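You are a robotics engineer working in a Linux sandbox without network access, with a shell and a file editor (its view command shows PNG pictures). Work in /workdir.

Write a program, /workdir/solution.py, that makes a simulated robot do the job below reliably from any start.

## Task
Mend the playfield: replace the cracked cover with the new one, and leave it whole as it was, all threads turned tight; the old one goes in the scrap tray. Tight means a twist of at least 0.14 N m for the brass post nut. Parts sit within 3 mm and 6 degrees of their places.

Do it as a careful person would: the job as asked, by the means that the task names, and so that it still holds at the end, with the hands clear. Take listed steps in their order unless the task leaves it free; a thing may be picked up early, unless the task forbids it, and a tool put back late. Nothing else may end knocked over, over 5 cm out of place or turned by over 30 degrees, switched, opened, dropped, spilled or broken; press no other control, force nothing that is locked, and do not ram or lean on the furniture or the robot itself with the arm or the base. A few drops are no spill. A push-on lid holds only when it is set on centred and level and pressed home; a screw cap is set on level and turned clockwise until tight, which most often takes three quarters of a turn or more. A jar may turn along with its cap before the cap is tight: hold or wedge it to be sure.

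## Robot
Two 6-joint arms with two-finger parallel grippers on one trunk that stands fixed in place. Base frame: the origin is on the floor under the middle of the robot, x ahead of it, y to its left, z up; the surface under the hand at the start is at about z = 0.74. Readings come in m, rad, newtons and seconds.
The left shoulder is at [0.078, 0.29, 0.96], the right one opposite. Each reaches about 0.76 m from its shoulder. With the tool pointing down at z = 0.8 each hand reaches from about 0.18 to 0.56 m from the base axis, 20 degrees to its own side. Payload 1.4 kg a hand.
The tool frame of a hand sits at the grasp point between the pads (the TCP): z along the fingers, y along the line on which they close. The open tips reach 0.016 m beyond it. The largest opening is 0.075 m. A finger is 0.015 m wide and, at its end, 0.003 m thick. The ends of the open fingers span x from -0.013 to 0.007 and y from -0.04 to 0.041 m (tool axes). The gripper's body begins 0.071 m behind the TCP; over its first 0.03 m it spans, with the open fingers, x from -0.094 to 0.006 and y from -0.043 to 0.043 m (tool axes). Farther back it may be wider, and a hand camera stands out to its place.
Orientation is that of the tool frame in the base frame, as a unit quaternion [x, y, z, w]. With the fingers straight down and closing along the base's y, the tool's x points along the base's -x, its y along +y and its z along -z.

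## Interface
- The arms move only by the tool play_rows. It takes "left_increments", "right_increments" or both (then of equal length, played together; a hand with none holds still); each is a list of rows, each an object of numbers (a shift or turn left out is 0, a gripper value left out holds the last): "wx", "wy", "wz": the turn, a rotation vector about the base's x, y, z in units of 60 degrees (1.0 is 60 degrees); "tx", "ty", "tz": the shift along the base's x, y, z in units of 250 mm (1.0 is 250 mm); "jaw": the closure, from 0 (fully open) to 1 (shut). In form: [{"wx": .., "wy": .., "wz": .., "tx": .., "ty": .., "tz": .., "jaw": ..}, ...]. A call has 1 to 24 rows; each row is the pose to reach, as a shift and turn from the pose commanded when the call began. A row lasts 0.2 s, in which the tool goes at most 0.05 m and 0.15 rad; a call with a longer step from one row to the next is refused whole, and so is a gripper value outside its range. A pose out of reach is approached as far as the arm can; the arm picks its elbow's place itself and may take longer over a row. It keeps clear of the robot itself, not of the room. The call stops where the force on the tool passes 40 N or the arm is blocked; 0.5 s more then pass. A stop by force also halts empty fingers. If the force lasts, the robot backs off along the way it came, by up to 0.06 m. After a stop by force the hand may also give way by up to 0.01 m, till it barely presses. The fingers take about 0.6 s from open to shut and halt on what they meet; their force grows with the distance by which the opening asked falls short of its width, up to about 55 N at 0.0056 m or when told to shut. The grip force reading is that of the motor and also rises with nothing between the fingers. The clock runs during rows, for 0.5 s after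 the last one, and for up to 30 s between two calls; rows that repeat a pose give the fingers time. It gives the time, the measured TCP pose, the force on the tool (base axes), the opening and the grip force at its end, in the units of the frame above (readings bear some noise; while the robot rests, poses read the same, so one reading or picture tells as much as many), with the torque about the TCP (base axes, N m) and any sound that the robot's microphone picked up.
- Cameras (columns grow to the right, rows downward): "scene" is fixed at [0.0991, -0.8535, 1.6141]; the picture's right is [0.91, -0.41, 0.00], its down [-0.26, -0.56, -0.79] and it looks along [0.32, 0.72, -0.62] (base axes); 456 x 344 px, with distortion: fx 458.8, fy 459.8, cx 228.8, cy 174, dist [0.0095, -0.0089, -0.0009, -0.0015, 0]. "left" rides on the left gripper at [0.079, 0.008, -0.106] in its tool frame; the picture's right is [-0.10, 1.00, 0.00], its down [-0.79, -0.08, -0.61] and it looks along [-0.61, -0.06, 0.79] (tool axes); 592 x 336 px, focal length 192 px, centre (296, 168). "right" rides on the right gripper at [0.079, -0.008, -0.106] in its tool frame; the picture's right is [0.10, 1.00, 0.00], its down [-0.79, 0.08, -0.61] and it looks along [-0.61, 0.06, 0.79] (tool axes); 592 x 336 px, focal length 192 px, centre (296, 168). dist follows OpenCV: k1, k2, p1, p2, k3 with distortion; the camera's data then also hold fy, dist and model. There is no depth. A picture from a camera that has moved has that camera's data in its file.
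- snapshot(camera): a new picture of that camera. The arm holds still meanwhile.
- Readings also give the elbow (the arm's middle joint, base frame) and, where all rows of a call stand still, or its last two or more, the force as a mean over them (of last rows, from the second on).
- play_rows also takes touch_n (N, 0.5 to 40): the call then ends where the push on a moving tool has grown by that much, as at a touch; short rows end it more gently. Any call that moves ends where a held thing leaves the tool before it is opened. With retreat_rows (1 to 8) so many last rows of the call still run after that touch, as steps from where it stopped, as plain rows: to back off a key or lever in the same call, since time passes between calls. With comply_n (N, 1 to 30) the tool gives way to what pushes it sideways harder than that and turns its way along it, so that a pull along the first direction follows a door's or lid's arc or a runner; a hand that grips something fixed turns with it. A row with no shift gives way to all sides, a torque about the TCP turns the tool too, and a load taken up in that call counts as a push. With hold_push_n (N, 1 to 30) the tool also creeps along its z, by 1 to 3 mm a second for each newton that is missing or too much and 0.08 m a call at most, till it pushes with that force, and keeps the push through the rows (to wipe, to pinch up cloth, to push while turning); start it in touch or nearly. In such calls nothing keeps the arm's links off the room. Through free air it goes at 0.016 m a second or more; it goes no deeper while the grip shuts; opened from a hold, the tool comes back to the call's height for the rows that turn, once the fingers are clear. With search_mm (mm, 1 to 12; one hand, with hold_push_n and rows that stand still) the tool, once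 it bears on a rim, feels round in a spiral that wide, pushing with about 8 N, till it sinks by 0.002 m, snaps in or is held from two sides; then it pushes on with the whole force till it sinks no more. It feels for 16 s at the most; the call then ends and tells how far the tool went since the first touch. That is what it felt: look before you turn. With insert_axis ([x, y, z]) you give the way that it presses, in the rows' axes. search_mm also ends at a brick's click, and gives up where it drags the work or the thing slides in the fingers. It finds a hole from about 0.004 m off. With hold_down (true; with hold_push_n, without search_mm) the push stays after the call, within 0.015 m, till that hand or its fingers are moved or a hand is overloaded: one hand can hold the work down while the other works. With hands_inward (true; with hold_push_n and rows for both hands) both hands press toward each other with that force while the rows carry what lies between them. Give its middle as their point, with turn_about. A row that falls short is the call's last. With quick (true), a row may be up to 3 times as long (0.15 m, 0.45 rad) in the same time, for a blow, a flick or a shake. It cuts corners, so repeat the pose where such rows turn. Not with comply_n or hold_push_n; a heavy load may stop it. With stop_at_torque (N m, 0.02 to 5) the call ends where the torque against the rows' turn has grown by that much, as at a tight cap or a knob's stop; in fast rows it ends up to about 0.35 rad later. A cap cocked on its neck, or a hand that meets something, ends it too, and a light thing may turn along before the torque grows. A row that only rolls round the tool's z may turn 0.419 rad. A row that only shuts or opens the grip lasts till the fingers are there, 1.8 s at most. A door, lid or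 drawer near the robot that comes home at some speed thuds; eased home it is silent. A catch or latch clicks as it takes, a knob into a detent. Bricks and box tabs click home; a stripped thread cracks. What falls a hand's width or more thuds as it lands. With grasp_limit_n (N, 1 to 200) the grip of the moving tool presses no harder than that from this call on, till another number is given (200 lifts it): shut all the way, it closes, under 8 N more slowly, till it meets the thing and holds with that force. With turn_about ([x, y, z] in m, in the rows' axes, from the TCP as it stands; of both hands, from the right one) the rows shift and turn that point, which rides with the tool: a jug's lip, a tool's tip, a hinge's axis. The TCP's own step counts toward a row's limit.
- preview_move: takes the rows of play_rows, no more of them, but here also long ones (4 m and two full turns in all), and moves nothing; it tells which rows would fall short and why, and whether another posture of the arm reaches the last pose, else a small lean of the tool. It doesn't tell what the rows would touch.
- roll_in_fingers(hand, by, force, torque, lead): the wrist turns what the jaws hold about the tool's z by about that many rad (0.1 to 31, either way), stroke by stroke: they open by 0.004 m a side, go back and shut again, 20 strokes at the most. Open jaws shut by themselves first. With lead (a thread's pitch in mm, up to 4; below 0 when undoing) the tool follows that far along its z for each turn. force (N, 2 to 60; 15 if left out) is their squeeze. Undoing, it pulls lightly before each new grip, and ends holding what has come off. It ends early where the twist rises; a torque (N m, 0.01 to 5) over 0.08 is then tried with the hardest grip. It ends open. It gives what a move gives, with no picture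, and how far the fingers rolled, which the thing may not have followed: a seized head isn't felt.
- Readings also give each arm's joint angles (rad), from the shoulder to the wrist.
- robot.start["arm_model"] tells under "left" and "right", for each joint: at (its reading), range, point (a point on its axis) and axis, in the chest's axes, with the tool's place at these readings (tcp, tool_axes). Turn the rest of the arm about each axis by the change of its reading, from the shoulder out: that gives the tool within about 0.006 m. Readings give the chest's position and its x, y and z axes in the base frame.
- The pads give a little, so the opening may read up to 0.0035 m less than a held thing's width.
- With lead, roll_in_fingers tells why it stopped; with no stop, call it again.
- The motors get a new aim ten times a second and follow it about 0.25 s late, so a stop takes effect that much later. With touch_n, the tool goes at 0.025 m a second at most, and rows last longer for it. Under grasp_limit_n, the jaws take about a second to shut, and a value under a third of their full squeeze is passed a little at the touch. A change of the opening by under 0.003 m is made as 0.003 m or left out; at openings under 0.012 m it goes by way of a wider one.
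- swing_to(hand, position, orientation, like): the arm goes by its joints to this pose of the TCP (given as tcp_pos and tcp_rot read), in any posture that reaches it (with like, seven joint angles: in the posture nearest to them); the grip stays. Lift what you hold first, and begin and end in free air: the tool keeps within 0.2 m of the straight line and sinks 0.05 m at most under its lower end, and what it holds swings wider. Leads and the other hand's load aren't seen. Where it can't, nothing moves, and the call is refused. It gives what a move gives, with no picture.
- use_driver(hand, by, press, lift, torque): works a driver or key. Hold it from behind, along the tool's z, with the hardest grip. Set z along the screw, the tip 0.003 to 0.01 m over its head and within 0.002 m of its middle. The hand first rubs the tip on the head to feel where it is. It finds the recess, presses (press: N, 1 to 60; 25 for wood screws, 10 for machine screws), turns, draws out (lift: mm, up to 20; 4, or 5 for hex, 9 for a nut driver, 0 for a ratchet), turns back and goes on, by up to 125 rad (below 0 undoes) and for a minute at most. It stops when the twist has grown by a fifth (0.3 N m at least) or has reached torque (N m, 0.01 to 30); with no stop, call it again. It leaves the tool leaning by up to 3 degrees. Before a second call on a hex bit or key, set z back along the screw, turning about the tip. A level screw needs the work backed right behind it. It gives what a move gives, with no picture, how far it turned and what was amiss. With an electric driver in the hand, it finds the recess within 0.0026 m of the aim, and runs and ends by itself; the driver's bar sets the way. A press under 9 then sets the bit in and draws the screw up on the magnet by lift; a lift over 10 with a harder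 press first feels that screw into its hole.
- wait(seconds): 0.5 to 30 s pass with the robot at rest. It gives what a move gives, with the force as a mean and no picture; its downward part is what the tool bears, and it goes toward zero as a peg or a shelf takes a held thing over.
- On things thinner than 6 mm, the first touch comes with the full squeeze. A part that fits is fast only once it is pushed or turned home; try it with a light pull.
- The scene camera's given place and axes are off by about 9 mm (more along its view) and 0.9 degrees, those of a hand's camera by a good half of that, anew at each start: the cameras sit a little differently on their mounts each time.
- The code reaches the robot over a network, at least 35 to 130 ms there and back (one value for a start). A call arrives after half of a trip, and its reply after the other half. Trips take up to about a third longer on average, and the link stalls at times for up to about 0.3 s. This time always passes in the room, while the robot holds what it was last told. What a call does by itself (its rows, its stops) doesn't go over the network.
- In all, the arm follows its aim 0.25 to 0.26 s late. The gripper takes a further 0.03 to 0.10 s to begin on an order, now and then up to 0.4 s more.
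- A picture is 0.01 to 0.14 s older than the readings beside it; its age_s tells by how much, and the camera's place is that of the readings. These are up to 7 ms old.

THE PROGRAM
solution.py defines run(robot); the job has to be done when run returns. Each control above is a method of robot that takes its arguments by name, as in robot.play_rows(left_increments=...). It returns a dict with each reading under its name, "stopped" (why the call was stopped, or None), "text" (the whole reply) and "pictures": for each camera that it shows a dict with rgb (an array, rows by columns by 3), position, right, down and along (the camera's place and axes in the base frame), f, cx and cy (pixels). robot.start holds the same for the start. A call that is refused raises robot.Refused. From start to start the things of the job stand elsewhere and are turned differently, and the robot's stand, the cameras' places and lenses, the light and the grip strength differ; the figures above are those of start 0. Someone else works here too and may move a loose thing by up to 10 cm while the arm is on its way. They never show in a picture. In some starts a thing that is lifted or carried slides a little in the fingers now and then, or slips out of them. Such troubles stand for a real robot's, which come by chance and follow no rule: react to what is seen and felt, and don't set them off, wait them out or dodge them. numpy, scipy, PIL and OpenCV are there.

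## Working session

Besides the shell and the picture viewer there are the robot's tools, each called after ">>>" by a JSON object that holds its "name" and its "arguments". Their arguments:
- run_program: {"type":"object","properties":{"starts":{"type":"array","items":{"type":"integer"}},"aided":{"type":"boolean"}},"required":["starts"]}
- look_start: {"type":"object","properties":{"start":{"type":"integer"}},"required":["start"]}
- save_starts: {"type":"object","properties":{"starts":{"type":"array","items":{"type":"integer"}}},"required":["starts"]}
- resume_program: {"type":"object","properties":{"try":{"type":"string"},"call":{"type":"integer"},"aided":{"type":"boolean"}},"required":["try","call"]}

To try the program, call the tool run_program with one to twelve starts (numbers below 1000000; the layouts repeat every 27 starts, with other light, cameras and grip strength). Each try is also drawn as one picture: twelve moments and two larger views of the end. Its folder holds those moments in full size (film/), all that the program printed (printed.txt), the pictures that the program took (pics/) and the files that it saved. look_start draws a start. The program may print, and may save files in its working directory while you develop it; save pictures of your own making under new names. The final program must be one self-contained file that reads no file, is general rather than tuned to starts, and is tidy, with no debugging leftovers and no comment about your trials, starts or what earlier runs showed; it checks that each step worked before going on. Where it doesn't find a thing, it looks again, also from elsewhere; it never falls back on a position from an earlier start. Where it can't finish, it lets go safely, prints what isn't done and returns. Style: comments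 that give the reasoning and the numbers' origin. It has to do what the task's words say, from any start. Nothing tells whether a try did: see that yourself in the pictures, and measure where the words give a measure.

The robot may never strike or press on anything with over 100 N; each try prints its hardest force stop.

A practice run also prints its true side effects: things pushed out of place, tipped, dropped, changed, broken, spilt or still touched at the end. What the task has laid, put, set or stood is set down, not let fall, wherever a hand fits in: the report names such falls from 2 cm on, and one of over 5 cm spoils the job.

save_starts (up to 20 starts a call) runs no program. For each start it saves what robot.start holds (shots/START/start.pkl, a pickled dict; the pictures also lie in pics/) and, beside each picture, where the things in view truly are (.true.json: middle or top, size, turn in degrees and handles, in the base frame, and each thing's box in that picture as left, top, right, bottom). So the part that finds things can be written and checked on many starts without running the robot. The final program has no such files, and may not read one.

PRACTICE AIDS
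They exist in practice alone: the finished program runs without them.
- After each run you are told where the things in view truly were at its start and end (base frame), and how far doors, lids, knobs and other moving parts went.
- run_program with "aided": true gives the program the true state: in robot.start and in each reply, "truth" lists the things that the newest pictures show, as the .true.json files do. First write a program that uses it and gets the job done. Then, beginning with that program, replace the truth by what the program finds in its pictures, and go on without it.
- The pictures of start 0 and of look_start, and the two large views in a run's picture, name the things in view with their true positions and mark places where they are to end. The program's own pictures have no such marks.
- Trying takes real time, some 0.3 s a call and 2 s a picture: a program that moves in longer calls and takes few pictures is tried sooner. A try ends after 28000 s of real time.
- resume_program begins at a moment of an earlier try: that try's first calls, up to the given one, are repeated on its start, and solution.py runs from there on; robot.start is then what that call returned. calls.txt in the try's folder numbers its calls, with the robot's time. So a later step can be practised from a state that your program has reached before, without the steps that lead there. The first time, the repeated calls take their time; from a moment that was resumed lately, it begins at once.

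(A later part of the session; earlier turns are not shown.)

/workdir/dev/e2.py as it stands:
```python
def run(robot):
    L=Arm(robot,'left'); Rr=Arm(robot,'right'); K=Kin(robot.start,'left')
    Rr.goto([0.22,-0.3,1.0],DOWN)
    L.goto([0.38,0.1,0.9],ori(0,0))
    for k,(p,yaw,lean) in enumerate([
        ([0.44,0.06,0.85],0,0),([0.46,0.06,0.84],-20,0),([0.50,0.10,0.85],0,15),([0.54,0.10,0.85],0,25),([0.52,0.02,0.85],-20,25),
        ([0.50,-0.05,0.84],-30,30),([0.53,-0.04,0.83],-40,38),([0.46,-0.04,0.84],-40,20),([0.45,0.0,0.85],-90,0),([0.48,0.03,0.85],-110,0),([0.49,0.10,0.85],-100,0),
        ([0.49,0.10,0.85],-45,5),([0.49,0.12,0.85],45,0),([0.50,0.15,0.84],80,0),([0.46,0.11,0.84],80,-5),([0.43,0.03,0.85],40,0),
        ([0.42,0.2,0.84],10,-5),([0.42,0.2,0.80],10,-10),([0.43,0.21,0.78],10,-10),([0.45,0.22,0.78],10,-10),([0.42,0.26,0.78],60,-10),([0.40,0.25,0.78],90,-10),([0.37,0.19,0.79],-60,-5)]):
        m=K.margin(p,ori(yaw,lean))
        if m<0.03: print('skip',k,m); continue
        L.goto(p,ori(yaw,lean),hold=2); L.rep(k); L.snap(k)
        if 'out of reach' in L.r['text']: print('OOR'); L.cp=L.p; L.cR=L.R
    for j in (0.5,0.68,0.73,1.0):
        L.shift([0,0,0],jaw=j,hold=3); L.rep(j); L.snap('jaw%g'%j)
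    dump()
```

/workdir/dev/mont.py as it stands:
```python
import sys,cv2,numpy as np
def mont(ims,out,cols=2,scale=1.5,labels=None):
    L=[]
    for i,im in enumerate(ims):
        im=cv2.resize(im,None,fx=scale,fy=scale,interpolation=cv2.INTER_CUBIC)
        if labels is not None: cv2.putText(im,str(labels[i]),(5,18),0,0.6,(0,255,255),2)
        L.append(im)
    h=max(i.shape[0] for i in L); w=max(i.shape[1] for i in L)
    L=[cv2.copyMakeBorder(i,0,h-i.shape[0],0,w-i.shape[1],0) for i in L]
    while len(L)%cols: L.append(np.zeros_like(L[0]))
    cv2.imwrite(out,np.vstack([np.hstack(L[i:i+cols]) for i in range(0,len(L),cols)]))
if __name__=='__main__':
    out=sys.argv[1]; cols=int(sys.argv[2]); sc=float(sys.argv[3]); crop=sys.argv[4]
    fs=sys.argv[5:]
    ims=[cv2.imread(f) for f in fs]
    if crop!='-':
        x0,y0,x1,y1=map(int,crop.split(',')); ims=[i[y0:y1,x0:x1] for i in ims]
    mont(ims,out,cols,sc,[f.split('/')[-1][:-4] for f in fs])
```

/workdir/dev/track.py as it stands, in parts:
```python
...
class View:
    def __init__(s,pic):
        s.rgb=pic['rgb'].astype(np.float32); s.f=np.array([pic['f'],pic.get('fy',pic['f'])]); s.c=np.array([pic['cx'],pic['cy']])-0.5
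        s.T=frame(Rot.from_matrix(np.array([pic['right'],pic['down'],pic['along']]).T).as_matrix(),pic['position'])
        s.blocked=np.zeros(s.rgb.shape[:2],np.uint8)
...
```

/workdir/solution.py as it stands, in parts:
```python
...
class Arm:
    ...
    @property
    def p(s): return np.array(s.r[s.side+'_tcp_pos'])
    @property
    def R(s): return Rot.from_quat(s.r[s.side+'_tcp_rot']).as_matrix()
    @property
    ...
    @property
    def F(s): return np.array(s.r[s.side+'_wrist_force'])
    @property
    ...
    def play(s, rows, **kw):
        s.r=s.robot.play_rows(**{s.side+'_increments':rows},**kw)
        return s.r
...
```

```bash
cd /workdir; mkdir -p src; cat > src/a_geom.py <<'EOF'
import cv2
import numpy as np
from scipy.spatial.transform import Rotation

MM = 1e-3
UP = np.array([0.0, 0.0, 1.0])
TABLE = 0.74  # height of the table top, from the task


class Failed(Exception):
    """A step could not be finished."""


# ---------------------------------------------------------------- poses (4 x 4 matrices)

def rot(vector):
    return cv2.Rodrigues(np.asarray(vector, float).reshape(3))[0]


def rotvec(R):
    return Rotation.from_matrix(R).as_rotvec()


def frame(R=None, p=(0, 0, 0)):
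    T = np.eye(4)
    T[:3, 3] = p
    if R is not None:
        T[:3, :3] = R
    return T


def level(p, yaw):
    return frame(rot([0, 0, yaw]), p)


def inv(T):
    return frame(T[:3, :3].T, -T[:3, :3].T @ T[:3, 3])


def apply(T, points):
    return np.asarray(points, float) @ T[:3, :3].T + T[:3, 3]


def gap(A, B):
    """Shift and turn (base axes) that take pose B to pose A."""
    return np.r_[A[:3, 3] - B[:3, 3], rotvec(A[:3, :3] @ B[:3, :3].T)]


def moved(T, d):
    """Pose T after a shift d[:3] and, if given, a turn d[3:] about its own origin."""
    return frame(rot(d[3:]) @ T[:3, :3] if len(d) > 3 else T[:3, :3], T[:3, 3] + d[:3])


def raised(T, dz):
    return moved(T, dz * UP)


def yaw_of(T):
    return np.arctan2(T[1, 0] - T[0, 1], T[0, 0] + T[1, 1])


def tilt_of(T):
    return np.arccos(np.clip(T[2, 2], -1, 1))


def wrap(angle):
    return (angle + np.pi) % (2 * np.pi) - np.pi


def norm(v):
    return float(np.linalg.norm(v))


def unit(v):
    return v / (np.linalg.norm(v, axis=-1, keepdims=True) + 1e-12)


def tool_pose(point, heading, lean, tool_point=(0, 0, 0)):
    """Tool pose that brings tool_point to point, with the jaws closing along a level line.

    The camera sits behind the fingers as seen along the heading, and the fingers
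    lean from straight down toward the heading.
    """
    R = rot([0, 0, heading]) @ rot([0, -lean, 0]) @ np.diag([-1.0, 1.0, -1.0])
    return frame(R, np.asarray(point, float) - R @ np.asarray(tool_point, float))


# ---------------------------------------------------------------- arm kinematics

class Linkage:
    """Closed-form posture of one arm; the link lengths come from the robot's arm_model."""

    def __init__(self, start, side):
        model = start["arm_model"][side]
        joints = [0, 1, 3, 4, 5, 6]  # the third entry is a dummy without an axis
        points = np.array(model["point"])[joints] + start["chest position"]
        axes = np.array(model["axis"])[joints]
        at = np.array(model["at"])[joints]
        self.limits = np.array(model["range"])[joints]
        self.base = np.r_[points[0, :2], points[1, 2]]
        self.offset = norm(points[1] - self.base)
        upper, fore = points[2] - points[1], points[3] - points[2]
        self.upper, self.fore = norm(upper), norm(fore)
        self.straight = at[2] - np.arccos(unit(upper) @ unit(fore))  # elbow reading at full stretch
        centre = points[4] + axes[4] * (axes[4] @ (points[5] - points[4]))  # the last two axes meet here
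        self.link = norm(centre - points[3])
        self.tool = np.array(model["tool_axes"]) @ (np.add(model["tcp"], start["chest position"]) - centre)

    def posture(self, T):
        """(room, axes, points): the least angle to a joint's end, and the joints' lines."""
        R = T[:3, :3]
        centre = T[:3, 3] - R @ self.tool
        out = unit((centre - self.base) * [1, 1, 0])
        side = np.array([-out[1], out[0], 0.0])
        pitch = np.arctan2(R[:, 2] @ out, R[2, 2]) % (2 * np.pi)
        link = np.sin(pitch) * out + np.cos(pitch) * UP
        ahead = np.sin(pitch) * UP - np.cos(pitch) * out
        wrist, shoulder = centre - self.link * link, self.base + self.offset * out
        r, h = (wrist - shoulder) @ out, wrist[2] - shoulder[2]
        cos = (r * r + h * h - self.upper ** 2 - self.fore ** 2) / (2 * self.upper * self.fore)
        bend = np.arccos(np.clip(cos, -1, 1))
        lift = np.arctan2(r, h) - np.arctan2(self.fore * np.sin(bend), self.upper + self.fore * np.cos(bend))
        q = np.array([lift, bend + self.straight, pitch - lift - bend - self.straight,
                      np.pi / 2 + np.arcsin(np.clip(R[:, 2] @ side, -1, 1)),
                      np.arctan2(R[:, 1] @ ahead, -R[:, 0] @ ahead)])
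        # Near full stretch the arm is stiff and its force reading poor: 0.3 rad counts as the elbow's end.
        room = min((q - self.limits[1:, 0]).min(), (self.limits[1:, 1] - q).min(), bend - 0.3 - max(cos - 1, 0))
        elbow = shoulder + self.upper * (np.sin(lift) * out + np.cos(lift) * UP)
        return (room, np.array([UP, side, side, side, ahead, R[:, 2]]),
                np.array([self.base, shoulder, elbow, wrist, centre, centre]))

    def room(self, *poses):
        return min(self.posture(T)[0] for T in poses)

    def jacobian(self, T):
        _, axes, points = self.posture(T)
        return np.vstack([np.cross(axes, T[:3, 3] - points).T, axes.T])


EOF
cat > src/b_models.py <<'EOF'
# ---------------------------------------------------------------- what the things look like
# Shapes are in mm, measured from close pictures of the parts. Only the ratio of the two
# colours at an edge is used, which shade and colour cast leave as it is.

COLOURS = dict(cream=(225, 205, 140), ivory=(250, 245, 205), blue=(25, 55, 165), red=(200, 35, 35),
               green=(55, 115, 70), black=(35, 33, 35), table=(105, 110, 120), wood=(150, 110, 60),
               white=(230, 230, 230), brass=(190, 140, 30), orange=(200, 90, 20))
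OPPONENTS = np.array([[0.2, 0.2, 0.2], [1, -1, 0], [0.5, 0.5, -1]], np.float32)


def tone(rgb):
    """Log brightness, red against green, yellow against blue; the 20 tames the grain in the dark."""
    return np.log(np.asarray(rgb, np.float32) + 20) @ OPPONENTS.T


class Outline:
    """Points on a thing's visible edges, each with a normal, a tangent and the step in tone across it."""

    def __init__(self):
        self.points, self.normals, self.tangents, self.steps = (np.zeros((0, 3)) for _ in range(4))
        self.face = np.zeros(0)  # 1: shows only while the side face below it does, -1: only while not
        self.solids = []  # corner points of convex parts that can hide the edges

    def add(self, points, normals, inside, outside, face=0, tangents=None):
        n = len(points)
        normals = np.broadcast_to(normals, (n, 3))
        tangents = np.cross(UP, normals) if tangents is None else np.broadcast_to(tangents, (n, 3))
        self.points = np.vstack([self.points, points * MM])
        self.normals = np.vstack([self.normals, normals])
        self.tangents = np.vstack([self.tangents, tangents])
        self.steps = np.vstack([self.steps, np.tile(tone(COLOURS[outside]) - tone(COLOURS[inside]), (n, 1))])
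        self.face = np.r_[self.face, np.full(n, face)]

    def line(self, a, b, left, right, trim=1.5, face=0):
        a, b = np.array([*a, 0.0]), np.array([*b, 0.0])
        length, d = norm(b - a), unit(b - a)
        along = np.linspace(trim, length - trim, max(3, round(length / 3)))
        self.add(a + along[:, None] * d, [d[1], -d[0], 0], left, right, face)

    def polygon(self, corners, inside, outside):
        for a, b in zip(corners, corners[1:] + corners[:1]):
            self.line(a, b, inside, outside, trim=3)

    def arc(self, centre, radii, span, inside, outside, n):
        rx, ry = np.broadcast_to(radii, 2)
        t = np.radians(span[0] + (span[1] - span[0]) * (np.arange(n) + 0.5) / n)
        self.add(np.c_[centre[0] + rx * np.cos(t), centre[1] + ry * np.sin(t), 0 * t],
                 unit(np.c_[ry * np.cos(t), rx * np.sin(t), 0 * t]), inside, outside)

    def rounded(self, corners, radius, inside, outside):
        """The line at this distance round a polygon whose corners run anticlockwise."""
        corners = np.array(corners, float)
        after = np.roll(corners, -1, axis=0)
        normals = unit((after - corners)[:, ::-1] * [1, -1])
        angles = np.degrees(np.arctan2(normals[:, 1], normals[:, 0]))
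        for k, (a, b, normal) in enumerate(zip(corners, after, normals)):
            self.line(a + radius * normal, b + radius * normal, inside, outside)
            turn = (angles[k] - angles[k - 1]) % 360
            self.arc(a, radius, (angles[k] - turn, angles[k]), inside, outside, round(turn / 20))

    def diamond(self, x, y, w, h, inside, outside):
        self.polygon([(x, y + h), (x - w, y), (x, y - h), (x + w, y)], inside, outside)

    def heart(self, x, y, sx, sy, inside, outside, first=0.75, n=10):
        """The usual heart curve without its cusps; with sy below 0 it is a spade's blade."""
        def curve(t):
            return np.c_[x + sx * 16 * np.sin(t) ** 3,
                         y + sy * (13 * np.cos(t) - 5 * np.cos(2 * t) - 2 * np.cos(3 * t) - np.cos(4 * t)), 0 * t]
        t = np.linspace(first, 2.4, n)
        t = np.r_[t, -t]
        self.add(curve(t), unit(np.cross(UP, curve(t + 1e-3) - curve(t))) * np.sign(sy), inside, outside)


def prism(centres, radius, z0, z1):
    """Corner points (m) of an upright prism round some circles (mm)."""
    t = np.arange(12) * np.pi / 6
    ring = np.concatenate([np.add(c, radius * np.c_[np.cos(t), np.sin(t)]) for c in centres])
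    return np.vstack([np.c_[ring, np.full(len(ring), z)] for z in (z0, z1)]) * MM


# The cover's frame: the middle of its top face, y toward its narrow end.
HOLES = np.array([(-18.0, 54.0), (-18.0, -30.0), (18.0, -54.0)])  # far stud, plain pin, near stud
COVER_RIM, COVER_THICK = 11.5, 3 * MM  # its edge runs this far (mm) round the holes
# The playfield's frame: the middle of its top face, x away from the blue band.
FIELD_TOP = TABLE + 24 * MM
SEAT = np.array([-35.0, 6.0, 32.0])  # the fitted cover's frame in it
POSTS = HOLES + SEAT[:2]
NUT_RADIUS, NUT_HEIGHT = 10 * MM, 14 * MM
TRAY_HALF, TRAY_RIM, TRAY_FLOOR = (55.0, 85.0), TABLE + 25 * MM, TABLE + 4 * MM


def playfield_outline():
    o = Outline()
    rim = [((-81, 85), (-110, 85), "blue"), ((-110, 85), (-110, -85), "blue"), ((-110, -85), (-81, -85), "blue"),
           ((-79, -85), (-5, -85), "red"), ((6, -85), (110, -85), "cream"), ((110, -85), (110, -21), "cream"),
           ((110, -2), (110, 85), "ivory"), ((110, 85), (41, 85), "ivory"), ((17, 85), (-79, 85), "cream")]
    for a, b, colour in rim:
        o.line(a, b, colour, "table", face=-1)
        if colour in ("blue", "red"):  # cream is too like the wooden side to be told from it
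            o.line(a, b, colour, "wood", face=1)
    o.line((-79.3, -47), (-79.3, 85), "blue", "cream")
    o.line((-79.3, -47.7), (-0.4, -85), "cream", "red", trim=5)
    o.arc((93.6, 53.7), (82.5, 74.2), (157, 280), "green", "cream", 55)
    o.arc((93.7, 53.7), (66.3, 57.9), (150, 282), "ivory", "green", 48)
    for y in (60.3, 26.1, -8.05):
        o.polygon([(-102.9, y), (-95.85, y - 16.4), (-88.8, y)], "cream", "blue")
    o.diamond(74.95, 23.85, 8.0, 11.85, "red", "ivory")
    o.heart(83.7, 61.25, 0.71, 0.72, "red", "ivory")
    o.heart(50.6, 62.65, 0.64, -0.61, "black", "ivory", first=1.15, n=8)
    flipper = np.vstack([prism([(28, -36)], 14, 0, 18), prism([(90, -60)], 8, 0, 18)])
    o.solids = [prism(POSTS, 13, 0, 34), prism(POSTS[:1], 11, 30, 48), prism(POSTS[2:], 11, 30, 48), flipper]
    return o


def cover_outline():
    o = Outline()
    o.rounded(HOLES + [0, 0.15], 7.67, "white", "blue")
    for hole in HOLES:
        o.arc(hole, 2.85, (0, 360), "black", "white", 6)
    o.heart(-4.0, -23.0, 0.68, 0.67, "red", "white")
    o.diamond(-10.0, 6.0, 6.7, 9.5, "red", "white")
    o.heart(-15.05, 31.7, 0.35, -0.34, "blue", "white", first=1.3, n=4)
    return o


# A finger in the tool's axes (mm), y counted outward from its pad: the pad's end and
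# sloping far edge, and the ridge of its back. These make its silhouette for the hand's camera.
PAD_EDGE = np.array([(6.5, 0.3, 15.4), (-4.5, 0.3, 15.75), (-14.7, 0.3, 5), (-24.9, 0.3, -10), (-40.6, 0.3, -35)])
BACK_EDGE = np.array([(6.6, 2.5, 15), (7.9, 6.6, -13.8), (9.1, 12, -30), (10, 19.4, -50)])
FULL_OPENING = 0.075


def finger_outline(camera):
    """The silhouette of the fully open fingers from this place (m) in the tool's frame."""
    o = Outline()
    for sign in (-1, 1):
        for edge, outward in ((PAD_EDGE, -sign), (BACK_EDGE, sign)):
            corners = (edge + [0, FULL_OPENING / 2 / MM, 0]) * [1, sign, 1]
            for a, b in zip(corners, corners[1:]):
                length, d = norm(b - a), unit(b - a)
                normal = unit(np.cross(d, a - camera / MM))
                o.add(a + np.linspace(2, length - 2, round(length / 2.4))[:, None] * d,
                      normal * np.sign(normal[1] * outward), "black", "table", tangents=d)
    return o


def gripper_solids(opening):
    """Convex parts (tool frame, m) that together hide what the gripper hides from its camera."""
    rear = [(x, y, -60) for x in (-60, 8) for y in (0, 28)]
    parts = [np.vstack([PAD_EDGE[:4], BACK_EDGE[:2]]), np.vstack([PAD_EDGE[3:], BACK_EDGE[1:], rear])]
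    solids = [(part * MM + [0, opening / 2, 0]) * [1, sign, 1] for part in parts for sign in (-1, 1)]
    return solids + [np.array([(x, y, z) for x in (-90, 6) for y in (-62, 62) for z in (-66, -125)]) * MM]


PLAYFIELD, COVER = playfield_outline(), cover_outline()


EOF
cat > src/c_vision.py <<'EOF'
# ---------------------------------------------------------------- finding things in pictures

class View:
    """A picture with its camera; pose is the best estimate of the camera's frame in the room."""

    def __init__(self, picture):
        self.rgb = picture["rgb"].astype(np.float32)
        self.focal = np.array([picture["f"], picture.get("fy", picture["f"])])
        self.centre = np.array([picture["cx"], picture["cy"]]) - 0.5
        axes = np.array([picture["right"], picture["down"], picture["along"]]).T
        self.pose = frame(Rotation.from_matrix(axes).as_matrix(), picture["position"])
        self.hidden = np.zeros(self.rgb.shape[:2], np.uint8)
        self.fix = None  # the fit of the playfield, if it gave the pose

    def pixel(self, points):
        """Pixels of points in the camera's frame (the scene lens bends them by under a pixel)."""
        return points[..., :2] / np.maximum(points[..., 2:], 1e-3) * self.focal + self.centre

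    def project(self, points):
        return self.pixel(apply(inv(self.pose), points))

    def colours(self, pixels):
        pixels = pixels.astype(np.float32)
        return cv2.remap(self.rgb, pixels[..., 0], pixels[..., 1], cv2.INTER_LINEAR, borderMode=cv2.BORDER_REPLICATE)

    def silhouettes(self, T, solids):
        """Mask of these convex parts, whose frame is T in the camera's."""
        mask = np.zeros_like(self.hidden)
        for solid in solids:
            corners = apply(T, solid)
            corners = corners[corners[:, 2] > 5 * MM]
            if len(corners) > 2:
                hull = cv2.convexHull(np.clip(self.pixel(corners), -3000, 3000).round().astype(np.int32))
                cv2.fillConvexPoly(mask, hull, 1)
        return mask

    def hide(self, T, solids, margin=3):
        self.hidden |= cv2.dilate(self.silhouettes(T, solids), np.ones((2 * margin + 1,) * 2, np.uint8))

    def shows(self, pixels, hidden=None):
        hidden = self.hidden if hidden is None else hidden
        size = np.array(hidden.shape[::-1])
        u, v = np.moveaxis(np.clip(pixels, 0, size - 1).round().astype(int), -1, 0)
        return np.all((pixels > 3) & (pixels < size - 4), axis=-1) & (hidden[v, u] == 0)

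    def plan(self, middle, half, cell):
        """The picture laid on the level square round middle: (points, colours, seen)."""
        g = np.arange(-half, half + cell / 2, cell)
        points = np.stack([*np.meshgrid(g, g), np.zeros((len(g), len(g)))], axis=-1) + middle
        local = apply(inv(self.pose), points)
        pixels = self.pixel(local)
        return points, self.colours(pixels), self.shows(pixels) & (local[..., 2] > 0.02)


def edge_profiles(view, T, outline, reach):
    """Looks for each visible edge point within reach pixels across its expected place.

    Gives the points' indices, pixels and normals, and for each half pixel along the
    normal a refined offset and how well a colour step there matches the expected one.
    """
    local = apply(T, outline.points)
    pixels = view.pixel(local)
    facing = (unit(inv(T)[:3, 3] - outline.points) * outline.normals).sum(1)
    usable = view.shows(pixels, view.hidden | view.silhouettes(T, outline.solids)) & (local[:, 2] > 0.02)
    usable &= ~((outline.face < 0) & (facing > 0) | (outline.face > 0) & (facing < 0.2))
    index = np.flatnonzero(usable)
    if len(index) < 4:
        return None
    pixels, points = pixels[index], outline.points[index]
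    tangents = unit(view.pixel(apply(T, points + 1e-4 * outline.tangents[index])) - pixels)
    normals = tangents[:, ::-1] * [1, -1]
    outward = view.pixel(apply(T, points + 1e-4 * outline.normals[index])) - pixels
    normals *= np.sign((normals * outward).sum(1))[:, None]
    offsets = np.arange(-2 * reach - 4, 2 * reach + 5) / 2
    line = pixels[:, None] + offsets[:, None] * normals[:, None]
    side = 0.8 * tangents[:, None]
    profile = (2 * view.colours(line) + view.colours(line + side) + view.colours(line - side)) / 4
    inside, outside = (profile[:, :-8] + profile[:, 1:-7]) / 2, (profile[:, 8:] + profile[:, 7:-1]) / 2
    step, wanted = tone(outside) - tone(inside), outline.steps[index][:, None]
    likeness = (unit(step) * unit(wanted)).sum(2)
    strength = np.linalg.norm(step, axis=2) / np.linalg.norm(wanted, axis=2)
    match = np.clip((likeness - 0.6) / 0.3, 0, 1) * np.clip(2 * strength, 0, 1)  # glare may halve a step
    slope, direction = profile[:, 2:] - profile[:, :-2], unit(outside - inside)
    before, here, after = ((part * direction).sum(2) for part in (slope[:, 2:-4], slope[:, 3:-3], slope[:, 4:-2]))
    steepest = (here >= before) & (here > after) & (here > 3)
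    vertex = np.clip(0.5 * (before - after) / np.minimum(before - 2 * here + after, -1e-3), -0.5, 0.5)
    return index, pixels, normals, offsets[4:-4] + vertex / 2, match * steepest


class Fit:
    """An outline's pose in the camera's frame, with the count and share of edge points that agree."""

    def __init__(self, pose, count, share, covariance):
        self.pose, self.count, self.share, self.covariance = pose, count, share, covariance


def fit_outline(view, guess, outline, reaches, spread=(0.01, 0.05), pivot=(0, 0, 0)):
    """Robust fit of an outline's pose to the picture, in ever narrower search bands.

    spread is how far (m, rad, about the pivot in the camera's frame) the guess may be off;
    it only settles what the picture leaves open. Gives a Fit or None.
    """
    T, fit, to_pivot = guess.copy(), None, frame(None, -np.asarray(pivot, float))
    prior = np.diag(1 / np.repeat(spread, 3) ** 2)
    for stage, reach in enumerate(reaches):
        found = edge_profiles(view, T, outline, reach)
        if found is None:
            return None
        index, pixels, normals, offsets, score = found
        rows, expected = np.arange(len(index)), np.zeros(len(index))
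        if stage == 0:  # the edges first vote for a common shift, so that none latches on to a neighbour
            g = np.arange(-reach, reach + 1)
            shifts = np.stack(np.meshgrid(g, g), axis=-1).reshape(-1, 2)
            votes = cv2.blur(cv2.dilate(score.astype(np.float32), np.ones((1, 5), np.uint8)), (3, 1))
            columns = np.clip(np.round((shifts @ normals.T + reach) * 2).astype(int), 0, votes.shape[1] - 1)
            expected = normals @ shifts[votes[rows, columns].sum(1).argmax()]
        best = (score * np.exp(-0.5 * ((offsets - expected[:, None]) / (0.6 * reach)) ** 2)).argmax(1)
        good = score[rows, best] > 0.25
        if good.sum() < 8:
            return None
        normals, trust = normals[good], score[rows, best][good]
        targets = pixels[good] + offsets[rows, best][good, None] * normals
        for round_ in range(6):
            local = apply(T, outline.points[index[good]])
            residual = ((targets - view.pixel(local)) * normals).sum(1)
            across = normals * view.focal / local[:, 2:]
            gradient = np.c_[across, -(across * local[:, :2]).sum(1) / local[:, 2]]
            J = np.c_[gradient, np.cross(local - pivot, gradient)]
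            stray = (residual - expected[good] * (round_ == 0)) / max(1.0, reach * (0.7 if round_ < 3 else 0.4))
            weight = trust * np.clip(1 - stray ** 2, 0, 1) ** 2 / 0.5 ** 2  # an edge is good to half a pixel
            back = to_pivot @ guess @ inv(to_pivot @ T)
            information = J.T @ (J * weight[:, None]) + prior
            d = np.linalg.solve(information, J.T @ (weight * residual) + prior @ np.r_[back[:3, 3], rotvec(back[:3, :3])])
            T = inv(to_pivot) @ frame(rot(d[3:]), d[:3]) @ to_pivot @ T
        count = int((np.abs(residual) < 0.7).sum())
        fit = Fit(T, count, count / len(index), np.linalg.inv(information))
    return fit


def sweep_outline(view, outline, middle, half, cell, turns=72, keep=4):
    """Level poses, best first, at which an outline matches the picture in a square round middle."""
    points, colours, seen = view.plan(middle, half, cell)
    smooth = cv2.GaussianBlur(tone(colours), (0, 0), 1.3)
    slopes = np.stack(np.gradient(smooth, axis=(1, 0)))
    slopes *= cv2.erode(seen.astype(np.uint8), np.ones((3, 3), np.uint8))[..., None]
    slopes /= np.sqrt((slopes ** 2).sum((0, 3), keepdims=True)) + 0.08  # strong edges count no more than clear ones
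    radius = int(np.linalg.norm(outline.points, axis=1).max() / cell) + 2
    slopes = [cv2.copyMakeBorder(s.astype(np.float32), *[radius] * 4, cv2.BORDER_CONSTANT) for s in slopes]
    use = outline.face <= 0
    best, best_yaw = np.full(seen.shape, -np.inf), np.zeros(seen.shape)
    for yaw in np.arange(turns) * 2 * np.pi / turns:
        R = rot([0, 0, yaw])
        u, v = (outline.points[use] @ R.T / cell + radius).round().astype(int).T[:2]
        score = 0
        for slope, part in zip(slopes, (outline.normals[use] @ R.T).T):
            kernel = np.zeros((2 * radius + 1, 2 * radius + 1, 3), np.float32)
            np.add.at(kernel, (v, u), part[:, None] * unit(outline.steps[use]))
            score = score + cv2.matchTemplate(slope, kernel, cv2.TM_CCORR)
        best_yaw[score > best] = yaw
        best = np.maximum(best, score)
    poses = []
    for _ in range(keep):
        peak = np.unravel_index(best.argmax(), best.shape)
        poses.append(level(points[peak], best_yaw[peak]))
        best[np.linalg.norm(points - points[peak], axis=-1) < 0.015] = -np.inf
    return poses


def locate(view, outline, middle, half, cell, least):
    """Pose in the room of a flat printed thing that lies level at middle's height, or None.

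    The leaflet shows the same things, but smaller and on a slope: a match counts only if
    its own perspective puts it at that height and level, within the cameras' errors.
    """
    best = None
    for pose in sweep_outline(view, outline, middle, half, cell):
        guess = inv(view.pose) @ pose
        fit = fit_outline(view, guess, outline, (8, 4, 2, 2), (0.01, 0.06), guess[:3, 3])
        if fit and fit.count >= least and fit.share > 0.5 and (best is None or fit.count > best.count):
            found = view.pose @ fit.pose
            if abs(found[2, 3] - middle[2]) < 0.03 and tilt_of(found) < np.radians(12):
                best = fit
    return best and view.pose @ best.pose


EOF
cat > /tmp/t.py <<'EOF'
import sys,pickle,json,time
exec(''.join(open(f'/workdir/src/{n}.py').read() for n in ('a_geom','b_models','c_vision')))
np.set_printoptions(precision=1,suppress=True,linewidth=160)
TC=pickle.load(open('dev/TC.pkl','rb'))
for s in range(0,40):
    st=pickle.load(open(f'shots/{s}/start.pkl','rb'))
    t=json.load(open(f'shots/{s}/pics/000_scene.true.json'))['things']+json.load(open(f'shots/{s}/pics/000_left.true.json'))['things']
    D={x['name']:x for x in t}
    TW=level([*D['cracked cover']['centre'][:2],FIELD_TOP],np.radians(-78))@frame(None,[.035,-.006,0])
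    TN=level([*D['new cover']['centre'][:2],.757],np.radians(D['new cover']['yaw']))
    out='%2d'%s; t0=time.time()
    for c in ('scene','left','right'):
        v=View(st['pictures'][c])
        if c!='scene':
            f=fit_outline(v,inv(TC[c]),finger_outline(TC[c][:3,3]),(20,8,4,2),(.005,.008))
            v.hide(f.pose,gripper_solids(.075)); v.pose=v.pose@inv(TC[c])@inv(f.pose)
            out+=' f%d'%f.count
            if s==3: cv2.imwrite(f'/tmp/{c}.png',v.rgb[...,::-1]+v.hidden[...,None]*np.array([0,0,70]))
        T=locate(v,PLAYFIELD,np.array([.45,.05,FIELD_TOP]),.3,.003,60)
        out+=' | '+('none' if T is None else '%.0f %.0f'%(norm(gap(T,TW)[:3])*1e3,np.degrees(norm(gap(T,TW)[3:]))))
        if c=='left':
            T=locate(v,COVER,np.array([.4,.25,.757]),.25,.002,40)
            out+=' cov '+('none' if T is None else '%.0f %.0f'%(norm(gap(T,TN)[:3])*1e3,np.degrees(norm(gap(T,TN)[3:]))))
    print(out,'%.1fs'%(time.time()-t0))
K=Linkage(st,'left'); print(vars(K))
EOF
python3 /tmp/t.py; python3 dev/mont.py v/a.png 2 1.3 - /tmp/left.png /tmp/right.png
```

```text
 0 | 10 1 f110 | 13 2 cov 12 2 f98 | 33 5 4.4s
 1 | 15 2 f90 | 14 2 cov 6 2 f93 | 18 3 4.4s
 2 | 16 1 f110 | 17 3 cov 12 2 f104 | 19 4 4.3s
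 3 | 11 1 f107 | 3 2 cov 7 2 f114 | 14 2 4.4s
 4 | 21 0 f107 | 10 2 cov 4 2 f82 | 17 3 4.5s
 5 | 15 1 f104 | 10 2 cov 8 2 f80 | 18 5 4.6s
 6 | 24 2 f100 | 32 6 cov 23 6 f77 | 10 2 4.4s
 7 | 10 0 f103 | 7 2 cov 10 2 f97 | 2 1 4.4s
 8 | 22 1 f110 | 18 4 cov 15 3 f102 | 16 3 4.2s
 9 | 14 1 f101 | 4 1 cov 6 2 f96 | 12 1 4.2s
10 | 35 1 f107 | 18 3 cov 178 19 f110 | 33 3 4.1s
11 | 5 1 f105 | 30 8 cov 19 7 f100 | 21 3 4.2s
12 | 23 1 f106 | 22 5 cov 15 4 f101 | 31 4 4.1s
13 | 16 1 f96 | 18 3 cov 11 3 f94 | 3 0 4.1s
14 | 5 1 f107 | 9 2 cov 11 3 f83 | 11 3 4.1s
15 | 26 2 f106 | 46 6 cov 39 5 f107 | 37 5 4.6s
16 | 14 1 f99 | 23 4 cov 25 5 f98 | 8 2 4.7s
17 | 24 1 f118 | 23 4 cov 19 3 f90 | 26 4 4.7s
18 | 8 2 f105 | 8 2 cov 3 2 f90 | 16 3 4.8s
19 | 15 1 f106 | 8 5 cov 12 6 f96 | 24 5 4.7s
20 | 11 1 f101 | 22 4 cov 16 4 f100 | 9 3 4.5s
21 | 22 1 f108 | 4 1 cov 3 1 f106 | 18 3 4.5s
22 | 28 1 f109 | 7 1 cov 6 2 f91 | 22 4 4.3s
23 | 20 1 f109 | 31 5 cov 27 5 f96 | 29 6 4.7s
24 | 11 0 f106 | 8 2 cov 8 3 f106 | 10 3 4.6s
25 | 15 1 f114 | 21 4 cov 20 3 f97 | 23 4 4.5s
26 | 19 1 f106 | 4 1 cov 4 1 f110 | 33 4 4.5s
27 | 16 1 f101 | 18 3 cov 16 2 f99 | 37 5 4.4s
28 | 13 1 f94 | 15 3 cov 6 2 f101 | 17 3 4.2s
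29 | 13 1 f115 | 16 3 cov 13 2 f109 | 27 4 4.4s
30 | 21 2 f92 | 8 2 cov 12 2 f109 | 10 1 4.2s
31 | 19 1 f101 | 11 2 cov 5 1 f77 | 19 3 4.0s
32 | 18 0 f106 | 12 2 cov 7 2 f106 | 18 4 4.1s
33 | 13 0 f105 | 30 5 cov 21 5 f99 | 11 2 4.3s
34 | 12 1 f109 | 3 2 cov 8 1 f94 | 6 1 4.3s
35 | 17 1 f105 | 22 4 cov 20 4 f92 | 14 2 4.2s
36 | 15 1 f109 | 4 1 cov 6 1 f101 | 9 1 4.6s
37 | 11 1 f110 | 23 4 cov none f112 | 46 6 4.7s
38 | 20 1 f111 | 30 8 cov 21 8 f103 | 19 4 4.6s
39 | 19 1 f106 | 19 5 cov 14 4 f114 | 30 4 4.3s
{'limits': array([[-2.6,  3. ],
       [-1.5,  2.1],
       [ 0. ,  3.1],
       [-1.5,  1.5],
       [ 0. ,  3.1],
       [-2.1,  2.1]]), 'base': array([0.1, 0.3, 1. ]), 'offset': 0.0200359676581891, 'upper': 0.2639843555970694, 'fore': 0.2522904080618207, 'straight': np.float64(0.2399473781713748), 'link': 0.07395667743247808, 'tool': array([0. , 0. , 0.2])}[ WARN:0@14.447] global loadsave.cpp:1063 imwrite_ Unsupported depth image for selected encoder is fallbacked to CV_8U.
```

View /workdir/v/a.png

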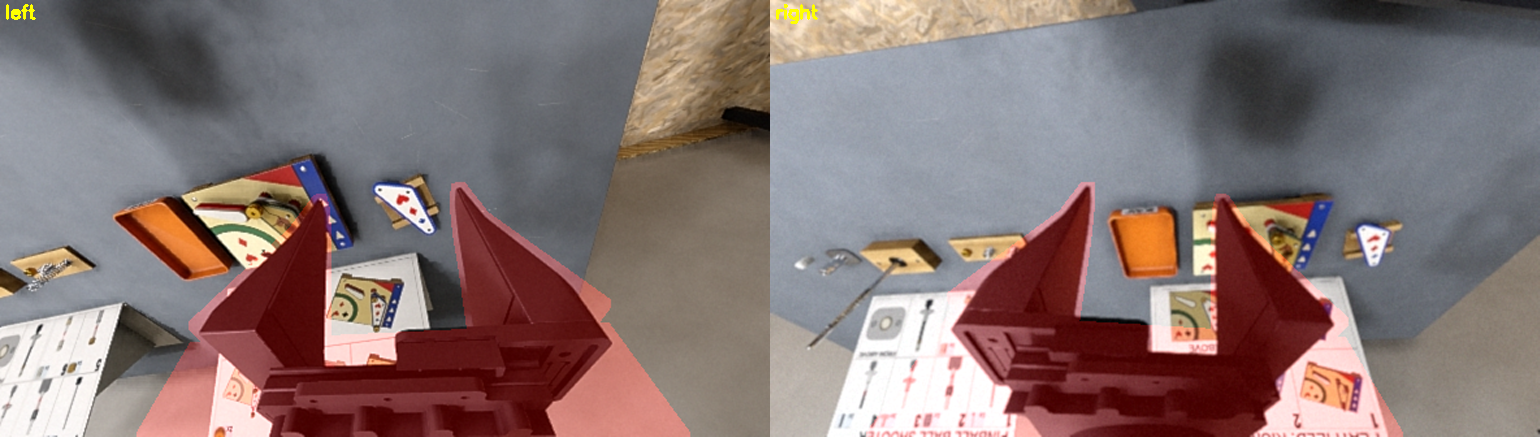

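```bash
cd /workdir; cat > src/d_hand.py <<'EOF'
# ---------------------------------------------------------------- the hands

class ArmErrors:
    """Learns where a tool truly is for a read pose, from pictures of the playfield.

    Most of the error is an offset in each joint and a sag that grows with the lever of the
    hand's weight. A shift and a turn take up how far the playfield's assumed place is off,
    and a smooth local term (a Gaussian process) whatever is left.
    """

    SPREAD = np.r_[np.radians([1.5, 1.5, 1.5, 3, 3, 3]), np.radians([3, 3, 3]), 0.02, 0.02, 0.004, np.radians(2)]
    LOCAL = np.repeat([1.0 * MM, np.radians(0.35)], 3)
    PLAY = np.radians(0.12)  # play in each gear, which changes from one move to the next

    def __init__(self, linkage):
        self.linkage = linkage
        self.values = np.zeros(len(self.SPREAD))
        self.reads, self.trues, self.noises = [], [], []
        self.weights = np.zeros((0, 6))

    def _model(self, read):
        """The true pose by the joint model, and its slope in the model's values."""
        _, axes, points = self.linkage.posture(read)
        J = self.linkage.jacobian(read)
        levers = J[2, 1:4]
        turns = self.values[:6] + np.r_[0, self.values[6:9] * levers, 0, 0]
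        middle = np.array([0.45, 0.1, 0.0])
        T = read
        for axis, point, turn in [*zip(axes[::-1], points[::-1], turns[::-1]), (UP, middle, self.values[12])]:
            R = rot(axis * turn)
            T = frame(R, point - R @ point) @ T
        slope = np.c_[J, J[:, 1:4] * levers, np.eye(6, 3), np.r_[np.cross(UP, read[:3, 3] - middle), UP]]
        return moved(T, self.values[9:12]), slope

    def _nearness(self, read):
        """Poses count as alike within about 8 cm and 0.5 rad."""
        reads = np.array(self.reads).reshape(-1, 4, 4)
        shift = ((reads[:, :3, 3] - read[:3, 3]) ** 2).sum(1) / 0.08 ** 2
        turn = ((reads[:, :3, :3] - read[:3, :3]) ** 2).sum((1, 2)) / 2 / 0.5 ** 2
        return np.exp(-0.5 * (shift + turn))

    def learn(self, read, true, covariance):
        alike = np.flatnonzero(self._nearness(read) > 0.98)
        if len(alike) >= 3 or len(self.reads) >= 70:  # keeps the sums small and the samples spread
            drop = alike[0] if len(alike) else 0
            del self.reads[drop], self.trues[drop], self.noises[drop]
        J = self.linkage.jacobian(read)
        self.reads.append(read)
        self.trues.append(true)
        self.noises.append(covariance + self.PLAY ** 2 * J @ J.T + np.diag((0.2 * self.LOCAL) ** 2))
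        C = np.kron(np.array([self._nearness(r) for r in self.reads]), np.diag(self.LOCAL ** 2))
        for k, noise in enumerate(self.noises):
            C[6 * k:6 * k + 6, 6 * k:6 * k + 6] += noise
        for _ in range(2):
            poses, slopes = zip(*map(self._model, self.reads))
            B = np.vstack(slopes)
            error = np.concatenate([gap(a, b) for a, b in zip(self.trues, poses)]) + B @ self.values
            solved = np.linalg.solve(C + (B * self.SPREAD ** 2) @ B.T, error)
            self.values = self.SPREAD ** 2 * (B.T @ solved)
        self.weights = solved.reshape(-1, 6) * self.LOCAL ** 2

    def true(self, read):
        return moved(self._model(read)[0], self._nearness(read) @ self.weights)

    def read(self, true):
        read = true
        for _ in range(3):
            read = moved(read, gap(true, self.true(read)))
        return read


class Hand:
    """One arm with its gripper and camera. Poses handed to it are true poses in the room."""

    def __init__(self, robot, side):
        self.robot, self.side, self.reply = robot, side, robot.start
        self.linkage = Linkage(robot.start, side)
        self.errors = ArmErrors(self.linkage)
        self.aim = self.reading()  # the pose last commanded; rows count from it
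        self.given_mount = inv(self.aim) @ View(robot.start["pictures"][side]).pose
        self.mount = self.given_mount  # the camera's frame in the tool's
        self.field = None  # the playfield's pose, once known
        self.load = []  # solids (tool frame) of a held thing that hides part of the picture

    # -- readings

    def reading(self):
        return frame(Rotation.from_quat(self.reply[self.side + "_tcp_rot"]).as_matrix(), self.reply[self.side + "_tcp_pos"])

    def pose(self):
        return self.errors.true(self.reading())

    def goal(self):
        """The true pose that the last command asks for."""
        return self.errors.true(self.aim)

    def opening(self):
        return self.reply[self.side + "_width"]

    def force(self):
        return np.array(self.reply[self.side + "_wrist_force"])

    def twist(self):
        return self.reply[self.side + "_torque"][2]

    def room(self, *poses):
        return self.linkage.room(*map(self.errors.read, poses))

    # -- moving

    def play(self, aims, openings=None, **options):
        """One row for each read pose in aims. Gives why the robot stopped early, or None."""
        openings = openings if isinstance(openings, list) else [openings] * len(aims)
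        for first in range(0, len(aims), 24):
            rows = []
            for aim, opening in zip(aims[first:first + 24], openings[first:]):
                d = gap(aim, self.aim) / np.repeat([0.25, np.pi / 3], 3)
                rows.append(dict(zip(("tx", "ty", "tz", "wx", "wy", "wz"), d.tolist())))
                if opening is not None:
                    rows[-1]["jaw"] = float(np.clip(1 - opening / FULL_OPENING, 0, 1))
            self.reply = self.robot.play_rows(**{self.side + "_increments": rows}, **options)
            stopped = self.reply["stopped"] or ("out of reach" if "out of reach" in self.reply["text"] else None)
            self.aim = self.reading() if stopped else aim
            if stopped:
                return stopped
        return None

    def line(self, start, end, step=0.03):
        """Poses after start up to end, within the limits of a row (0.05 m, 0.15 rad)."""
        d = gap(end, start)
        n = int(max(1, np.ceil(norm(d[:3]) / step), np.ceil(norm(d[3:]) / 0.14)))
        return [moved(start, d * k / n) for k in range(1, n + 1)]

    def move(self, *poses, step=0.03, opening=None, rest=1, **options):
        aims = [self.aim]
        for pose in poses:
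            aims += self.line(aims[-1], self.errors.read(pose), step)
        return self.play(aims[1:] + aims[-1:] * rest, opening, **options)

    def nudge(self, d, step=0.03, opening=None, rest=0, **options):
        aims = self.line(self.aim, moved(self.aim, np.asarray(d, float)), step)
        return self.play(aims + aims[-1:] * rest, opening, **options)

    def jaws(self, opening, **options):
        return self.play([self.aim], opening, **options)

    # -- seeing

    def calibrate(self, pictures):
        """Finds the camera's true mount from the open fingers; in the mean of several
        pictures the background blurs away and the fingers stay."""
        view = View(dict(pictures[0], rgb=np.mean([p["rgb"] for p in pictures], axis=0)))
        fit = fit_outline(view, inv(self.given_mount), finger_outline(self.given_mount[:3, 3]),
                          (22, 8, 4, 2), (5 * MM, np.radians(0.5)))
        if fit is None or fit.count < 50:
            return False
        self.mount = inv(fit.pose)
        return True

    def view(self, picture):
        """A picture of this hand's camera, posed by the readings and the learnt errors."""
        view = View(picture)
        view.read = view.pose @ inv(self.given_mount)
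        view.pose = self.errors.true(view.read) @ self.mount
        view.hide(inv(self.mount), gripper_solids(self.opening()) + self.load)
        return view

    def anchor(self, view, guess=None, learn=True):
        """Sets the camera's pose by the playfield, where enough of it shows."""
        expected = inv(view.pose) @ self.field
        tcp = inv(self.mount)[:3, 3]
        known = guess is None and len(self.errors.reads) >= 3
        fit = fit_outline(view, expected if guess is None else guess, PLAYFIELD, (10 if known else 20, 5, 3, 2),
                          (3 * MM, np.radians(1)) if known else (0.02, 0.1), tcp)
        if fit is None or fit.count < 60 or fit.share < 0.4:
            return False
        view.pose, view.fix = self.field @ inv(fit.pose), fit
        if learn:
            R = np.kron(np.eye(2), view.pose[:3, :3])
            self.errors.learn(view.read, view.pose @ inv(self.mount), R @ fit.covariance @ R.T)
        return True

    def look(self, learn=True):
        """A new picture. Learn only in free air: a push bends the arm unseen by its readings."""
        view = self.view(self.robot.snapshot(camera=self.side)["pictures"][self.side])
        self.anchor(view, learn=learn)
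        view.tool = view.pose @ inv(self.mount)
        return view


EOF
cat > dev/dbg.py <<'EOF'
import pickle, time
np.set_printoptions(precision=1, suppress=True, linewidth=170)
LOG=[]
_look=Hand.look
def _l(self,learn=True):
    pred=self.pose(); v=_look(self,learn)
    LOG.append(dict(side=self.side,t=self.reply['time'],rgb=v.rgb.astype(np.uint8),pose=v.pose,tool=v.tool,read=v.read,mount=self.mount,field=self.field,w=self.opening(),n=v.fix.count if v.fix else 0,tag=TAG[0]))
    v.pred=pred
    return v
TAG=['']
Hand.look=_l
def dump(): pickle.dump(LOG,open('log.pkl','wb'))
def g6(d): return '%s %s'%(d[:3]*1e3,np.degrees(d[3:]))
def rep(h,tag=''):
    print(tag,'t%.0f'%h.reply['time'],'read-aim',g6(gap(h.reading(),h.aim)),'F',h.force(),'Mz %.2f'%h.twist(),'w %.1f g %.1f'%(h.opening()*1e3,h.reply[h.side+'_grip_force']),extra(h.reply))
def extra(r):
    return ' | '.join(l for l in r['text'].split('\n') if not l.startswith(('left_','right_','time','chest')) and 'joints allow' not in l)
class Spy:
    def __init__(s,r): s._r=r; s.start=r.start; s.Refused=r.Refused; s.truth=None
    def __getattr__(s,n):
        f=getattr(s._r,n)
        def g(**k):
            r=f(**k)
            if r.get('truth'): s.truth=r['truth']
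            return r
        return g
    def things(s,name): return [(t['centre'],t['yaw'],t['tilt']) for t in (s.truth or []) if t['name']==name]
def setup(robot):
    H={s:Hand(robot,s) for s in ('left','right')}
    field=locate(View(robot.start['pictures']['scene']),PLAYFIELD,np.array([.45,.05,FIELD_TOP]),.3,.003,60)
    field=level([*field[:2,3],FIELD_TOP],yaw_of(field))
    for h in H.values():
        h.field=field; pic=robot.start['pictures'][h.side]; h.calibrate([pic]); v=h.view(pic)
        T=locate(v,PLAYFIELD,field[:3,3],.1,.003,60); h.anchor(v,inv(v.pose)@T)
    return H['left'],H['right'],field
EOF
cat > dev/e4.py <<'EOF'
def run(robot):
    robot=Spy(robot); L,R,field=setup(robot)
    R.move(tool_pose([.22,-.3,1.0],0,0))
    post=apply(field,[*POSTS[2]*MM,SEAT[2]*MM]); G=(0,0,.010)
    for hd,dz in ((0,.07),(-45,.04),(45,.04),(0,.035)):
        T=tool_pose(post+dz*UP,np.radians(hd),0,G); print('room',L.room(T)); L.move(T,opening=.034); v=L.look(); print(v.fix.count,'seen-pred',g6(gap(v.tool,v.pred)),'seen-target',g6(gap(v.tool,T)))
    T=tool_pose(post+.0086*UP,0,0,G)
    L.move(T,step=.01); v=L.look(); print('seen-target',g6(gap(v.tool,T))); rep(L)
    L.nudge(gap(T,v.tool)); v=L.look(); print('seen-target',g6(gap(v.tool,T))); rep(L)
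    L.jaws(0,grasp_limit_n=20); rep(L,'shut'); v=L.look(False); print('seen-target',g6(gap(v.tool,T)),robot.things('brass post nut'))
    for k in range(8):
        L.reply=robot.roll_in_fingers(hand='left',by=-3.14,force=20,lead=-1.0); rep(L,'roll'); v=L.look(False); print('   seen-target',g6(gap(v.tool,T)),robot.things('brass post nut'))
        if L.opening()<.022: break
    dump()
EOF
cat > mk.sh <<'EOF'
#!/bin/bash
cat src/[a-y]_*.py dev/dbg.py $@ > solution.py; python3 -m py_compile solution.py
EOF
chmod +x mk.sh; ./mk.sh dev/e4.py
```

```text
(no output)
```

>>> {"name": "run_program", "arguments": {"starts": [0], "aided": true}}

```text
start 0: the program ran to its end; ended at 45 s after 17 calls; force stops 0; side effects: sl nut1 is still touched; picture: runs/007_start0/film.png
truly, at the start (base frame, m): new cover middle [0.388, 0.198, 0.755], turned -79.0 degrees; brass post nut middle [0.543, 0.084, 0.803], turned -78.0 degrees; brass post nut middle [0.445, 0.027, 0.803], turned -78.0 degrees; cracked cover middle [0.494, 0.056, 0.794], turned -78.0 degrees; scrap top [0.535, -0.176, 0.744], turned -78.0 degrees; cover rest middle [0.38, 0.202, 0.747], turned -79.0 degrees; scrap tray middle [0.535, -0.176, 0.752], turned -78.0 degrees
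truly, at the end (base frame, m): new cover middle [0.388, 0.198, 0.755], turned -79.0 degrees; brass post nut middle [0.445, 0.027, 0.803], turned -67.0 degrees; cracked cover middle [0.494, 0.056, 0.794], turned -78.0 degrees; scrap top [0.535, -0.176, 0.744], turned -78.0 degrees; cover rest middle [0.38, 0.202, 0.747], turned -79.0 degrees; scrap tray middle [0.535, -0.176, 0.752], turned -78.0 degrees; playfield leaflet middle [0.734, 0.069, 0.873], turned -78.0 degrees; long shooter spring middle [0.573, -0.434, 0.784], turned -78.0 degrees
room -0.3057221034436028
329 seen-pred [3.5 3.3 2.4] [0.  0.1 0.2] seen-target [-0.3  6.9  6.4] [-0.2  0.2  0.2]
room -0.06435765807894342
332 seen-pred [-0.6 -0.5 -0.7] [0.3 0.2 0.2] seen-target [-0.8 -0.  -0.9] [ 0.1 -0.1  0.6]
room 0.318824141325208
332 seen-pred [-1.8 -0.8 -0.7] [ 0.3 -0.1 -0.2] seen-target [-3.   0.5 -2.9] [ 0.5  0.3 -0.4]
room 0.12414385457089128
334 seen-pred [ 0.4  1.3 -0.4] [-0.1 -0.  -0. ] seen-target [-0.   1.2 -0.7] [ 0.1 -0.4  0.5]
seen-target [0.  1.  1.5] [ 0.1 -0.3  0.5]
 t16 read-aim [-0.4  0.2  1.6] [ 0.1 -0.3  0.5] F [-0.1  0.5  1.6] Mz 0.00 w 33.5 g 0.0 
seen-target [ 0.5  0.1 -1.7] [ 0.2 -0.2 -0.2]
 t17 read-aim [-0.1  0.3  0. ] [ 0.3 -0.4  0.3] F [-7.2  5.9  0.1] Mz 0.04 w 33.5 g 0.1 
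shut t19 read-aim [-0.9  0.3 -1.3] [ 0.1 -0.4  0. ] F [-1.  -0.1  0. ] Mz 0.01 w 19.0 g 16.1 
seen-target [-0.5 -0.1 -3.4] [ 0.1 -0.1 -0.4] [([0.543, 0.084, 0.803], -78.0, 0), ([0.445, 0.027, 0.803], -78.0, 0)]
roll t44 read-aim [ 2.1  2.4 -1.8] [-0.8 -2.8 70. ] F [-4.1  3.1  0.5] Mz -0.08 w 18.5 g 30.2 fingers rolled: -0.227 | strokes: 3 | stopped: the arm has no room for the strokes
   seen-target [ 0.2  0.6 -2.2] [-0.  -0.5 69.3] [([0.543, 0.084, 0.803], -78.0, 0), ([0.445, 0.027, 0.803], -67.0, 0)]
```

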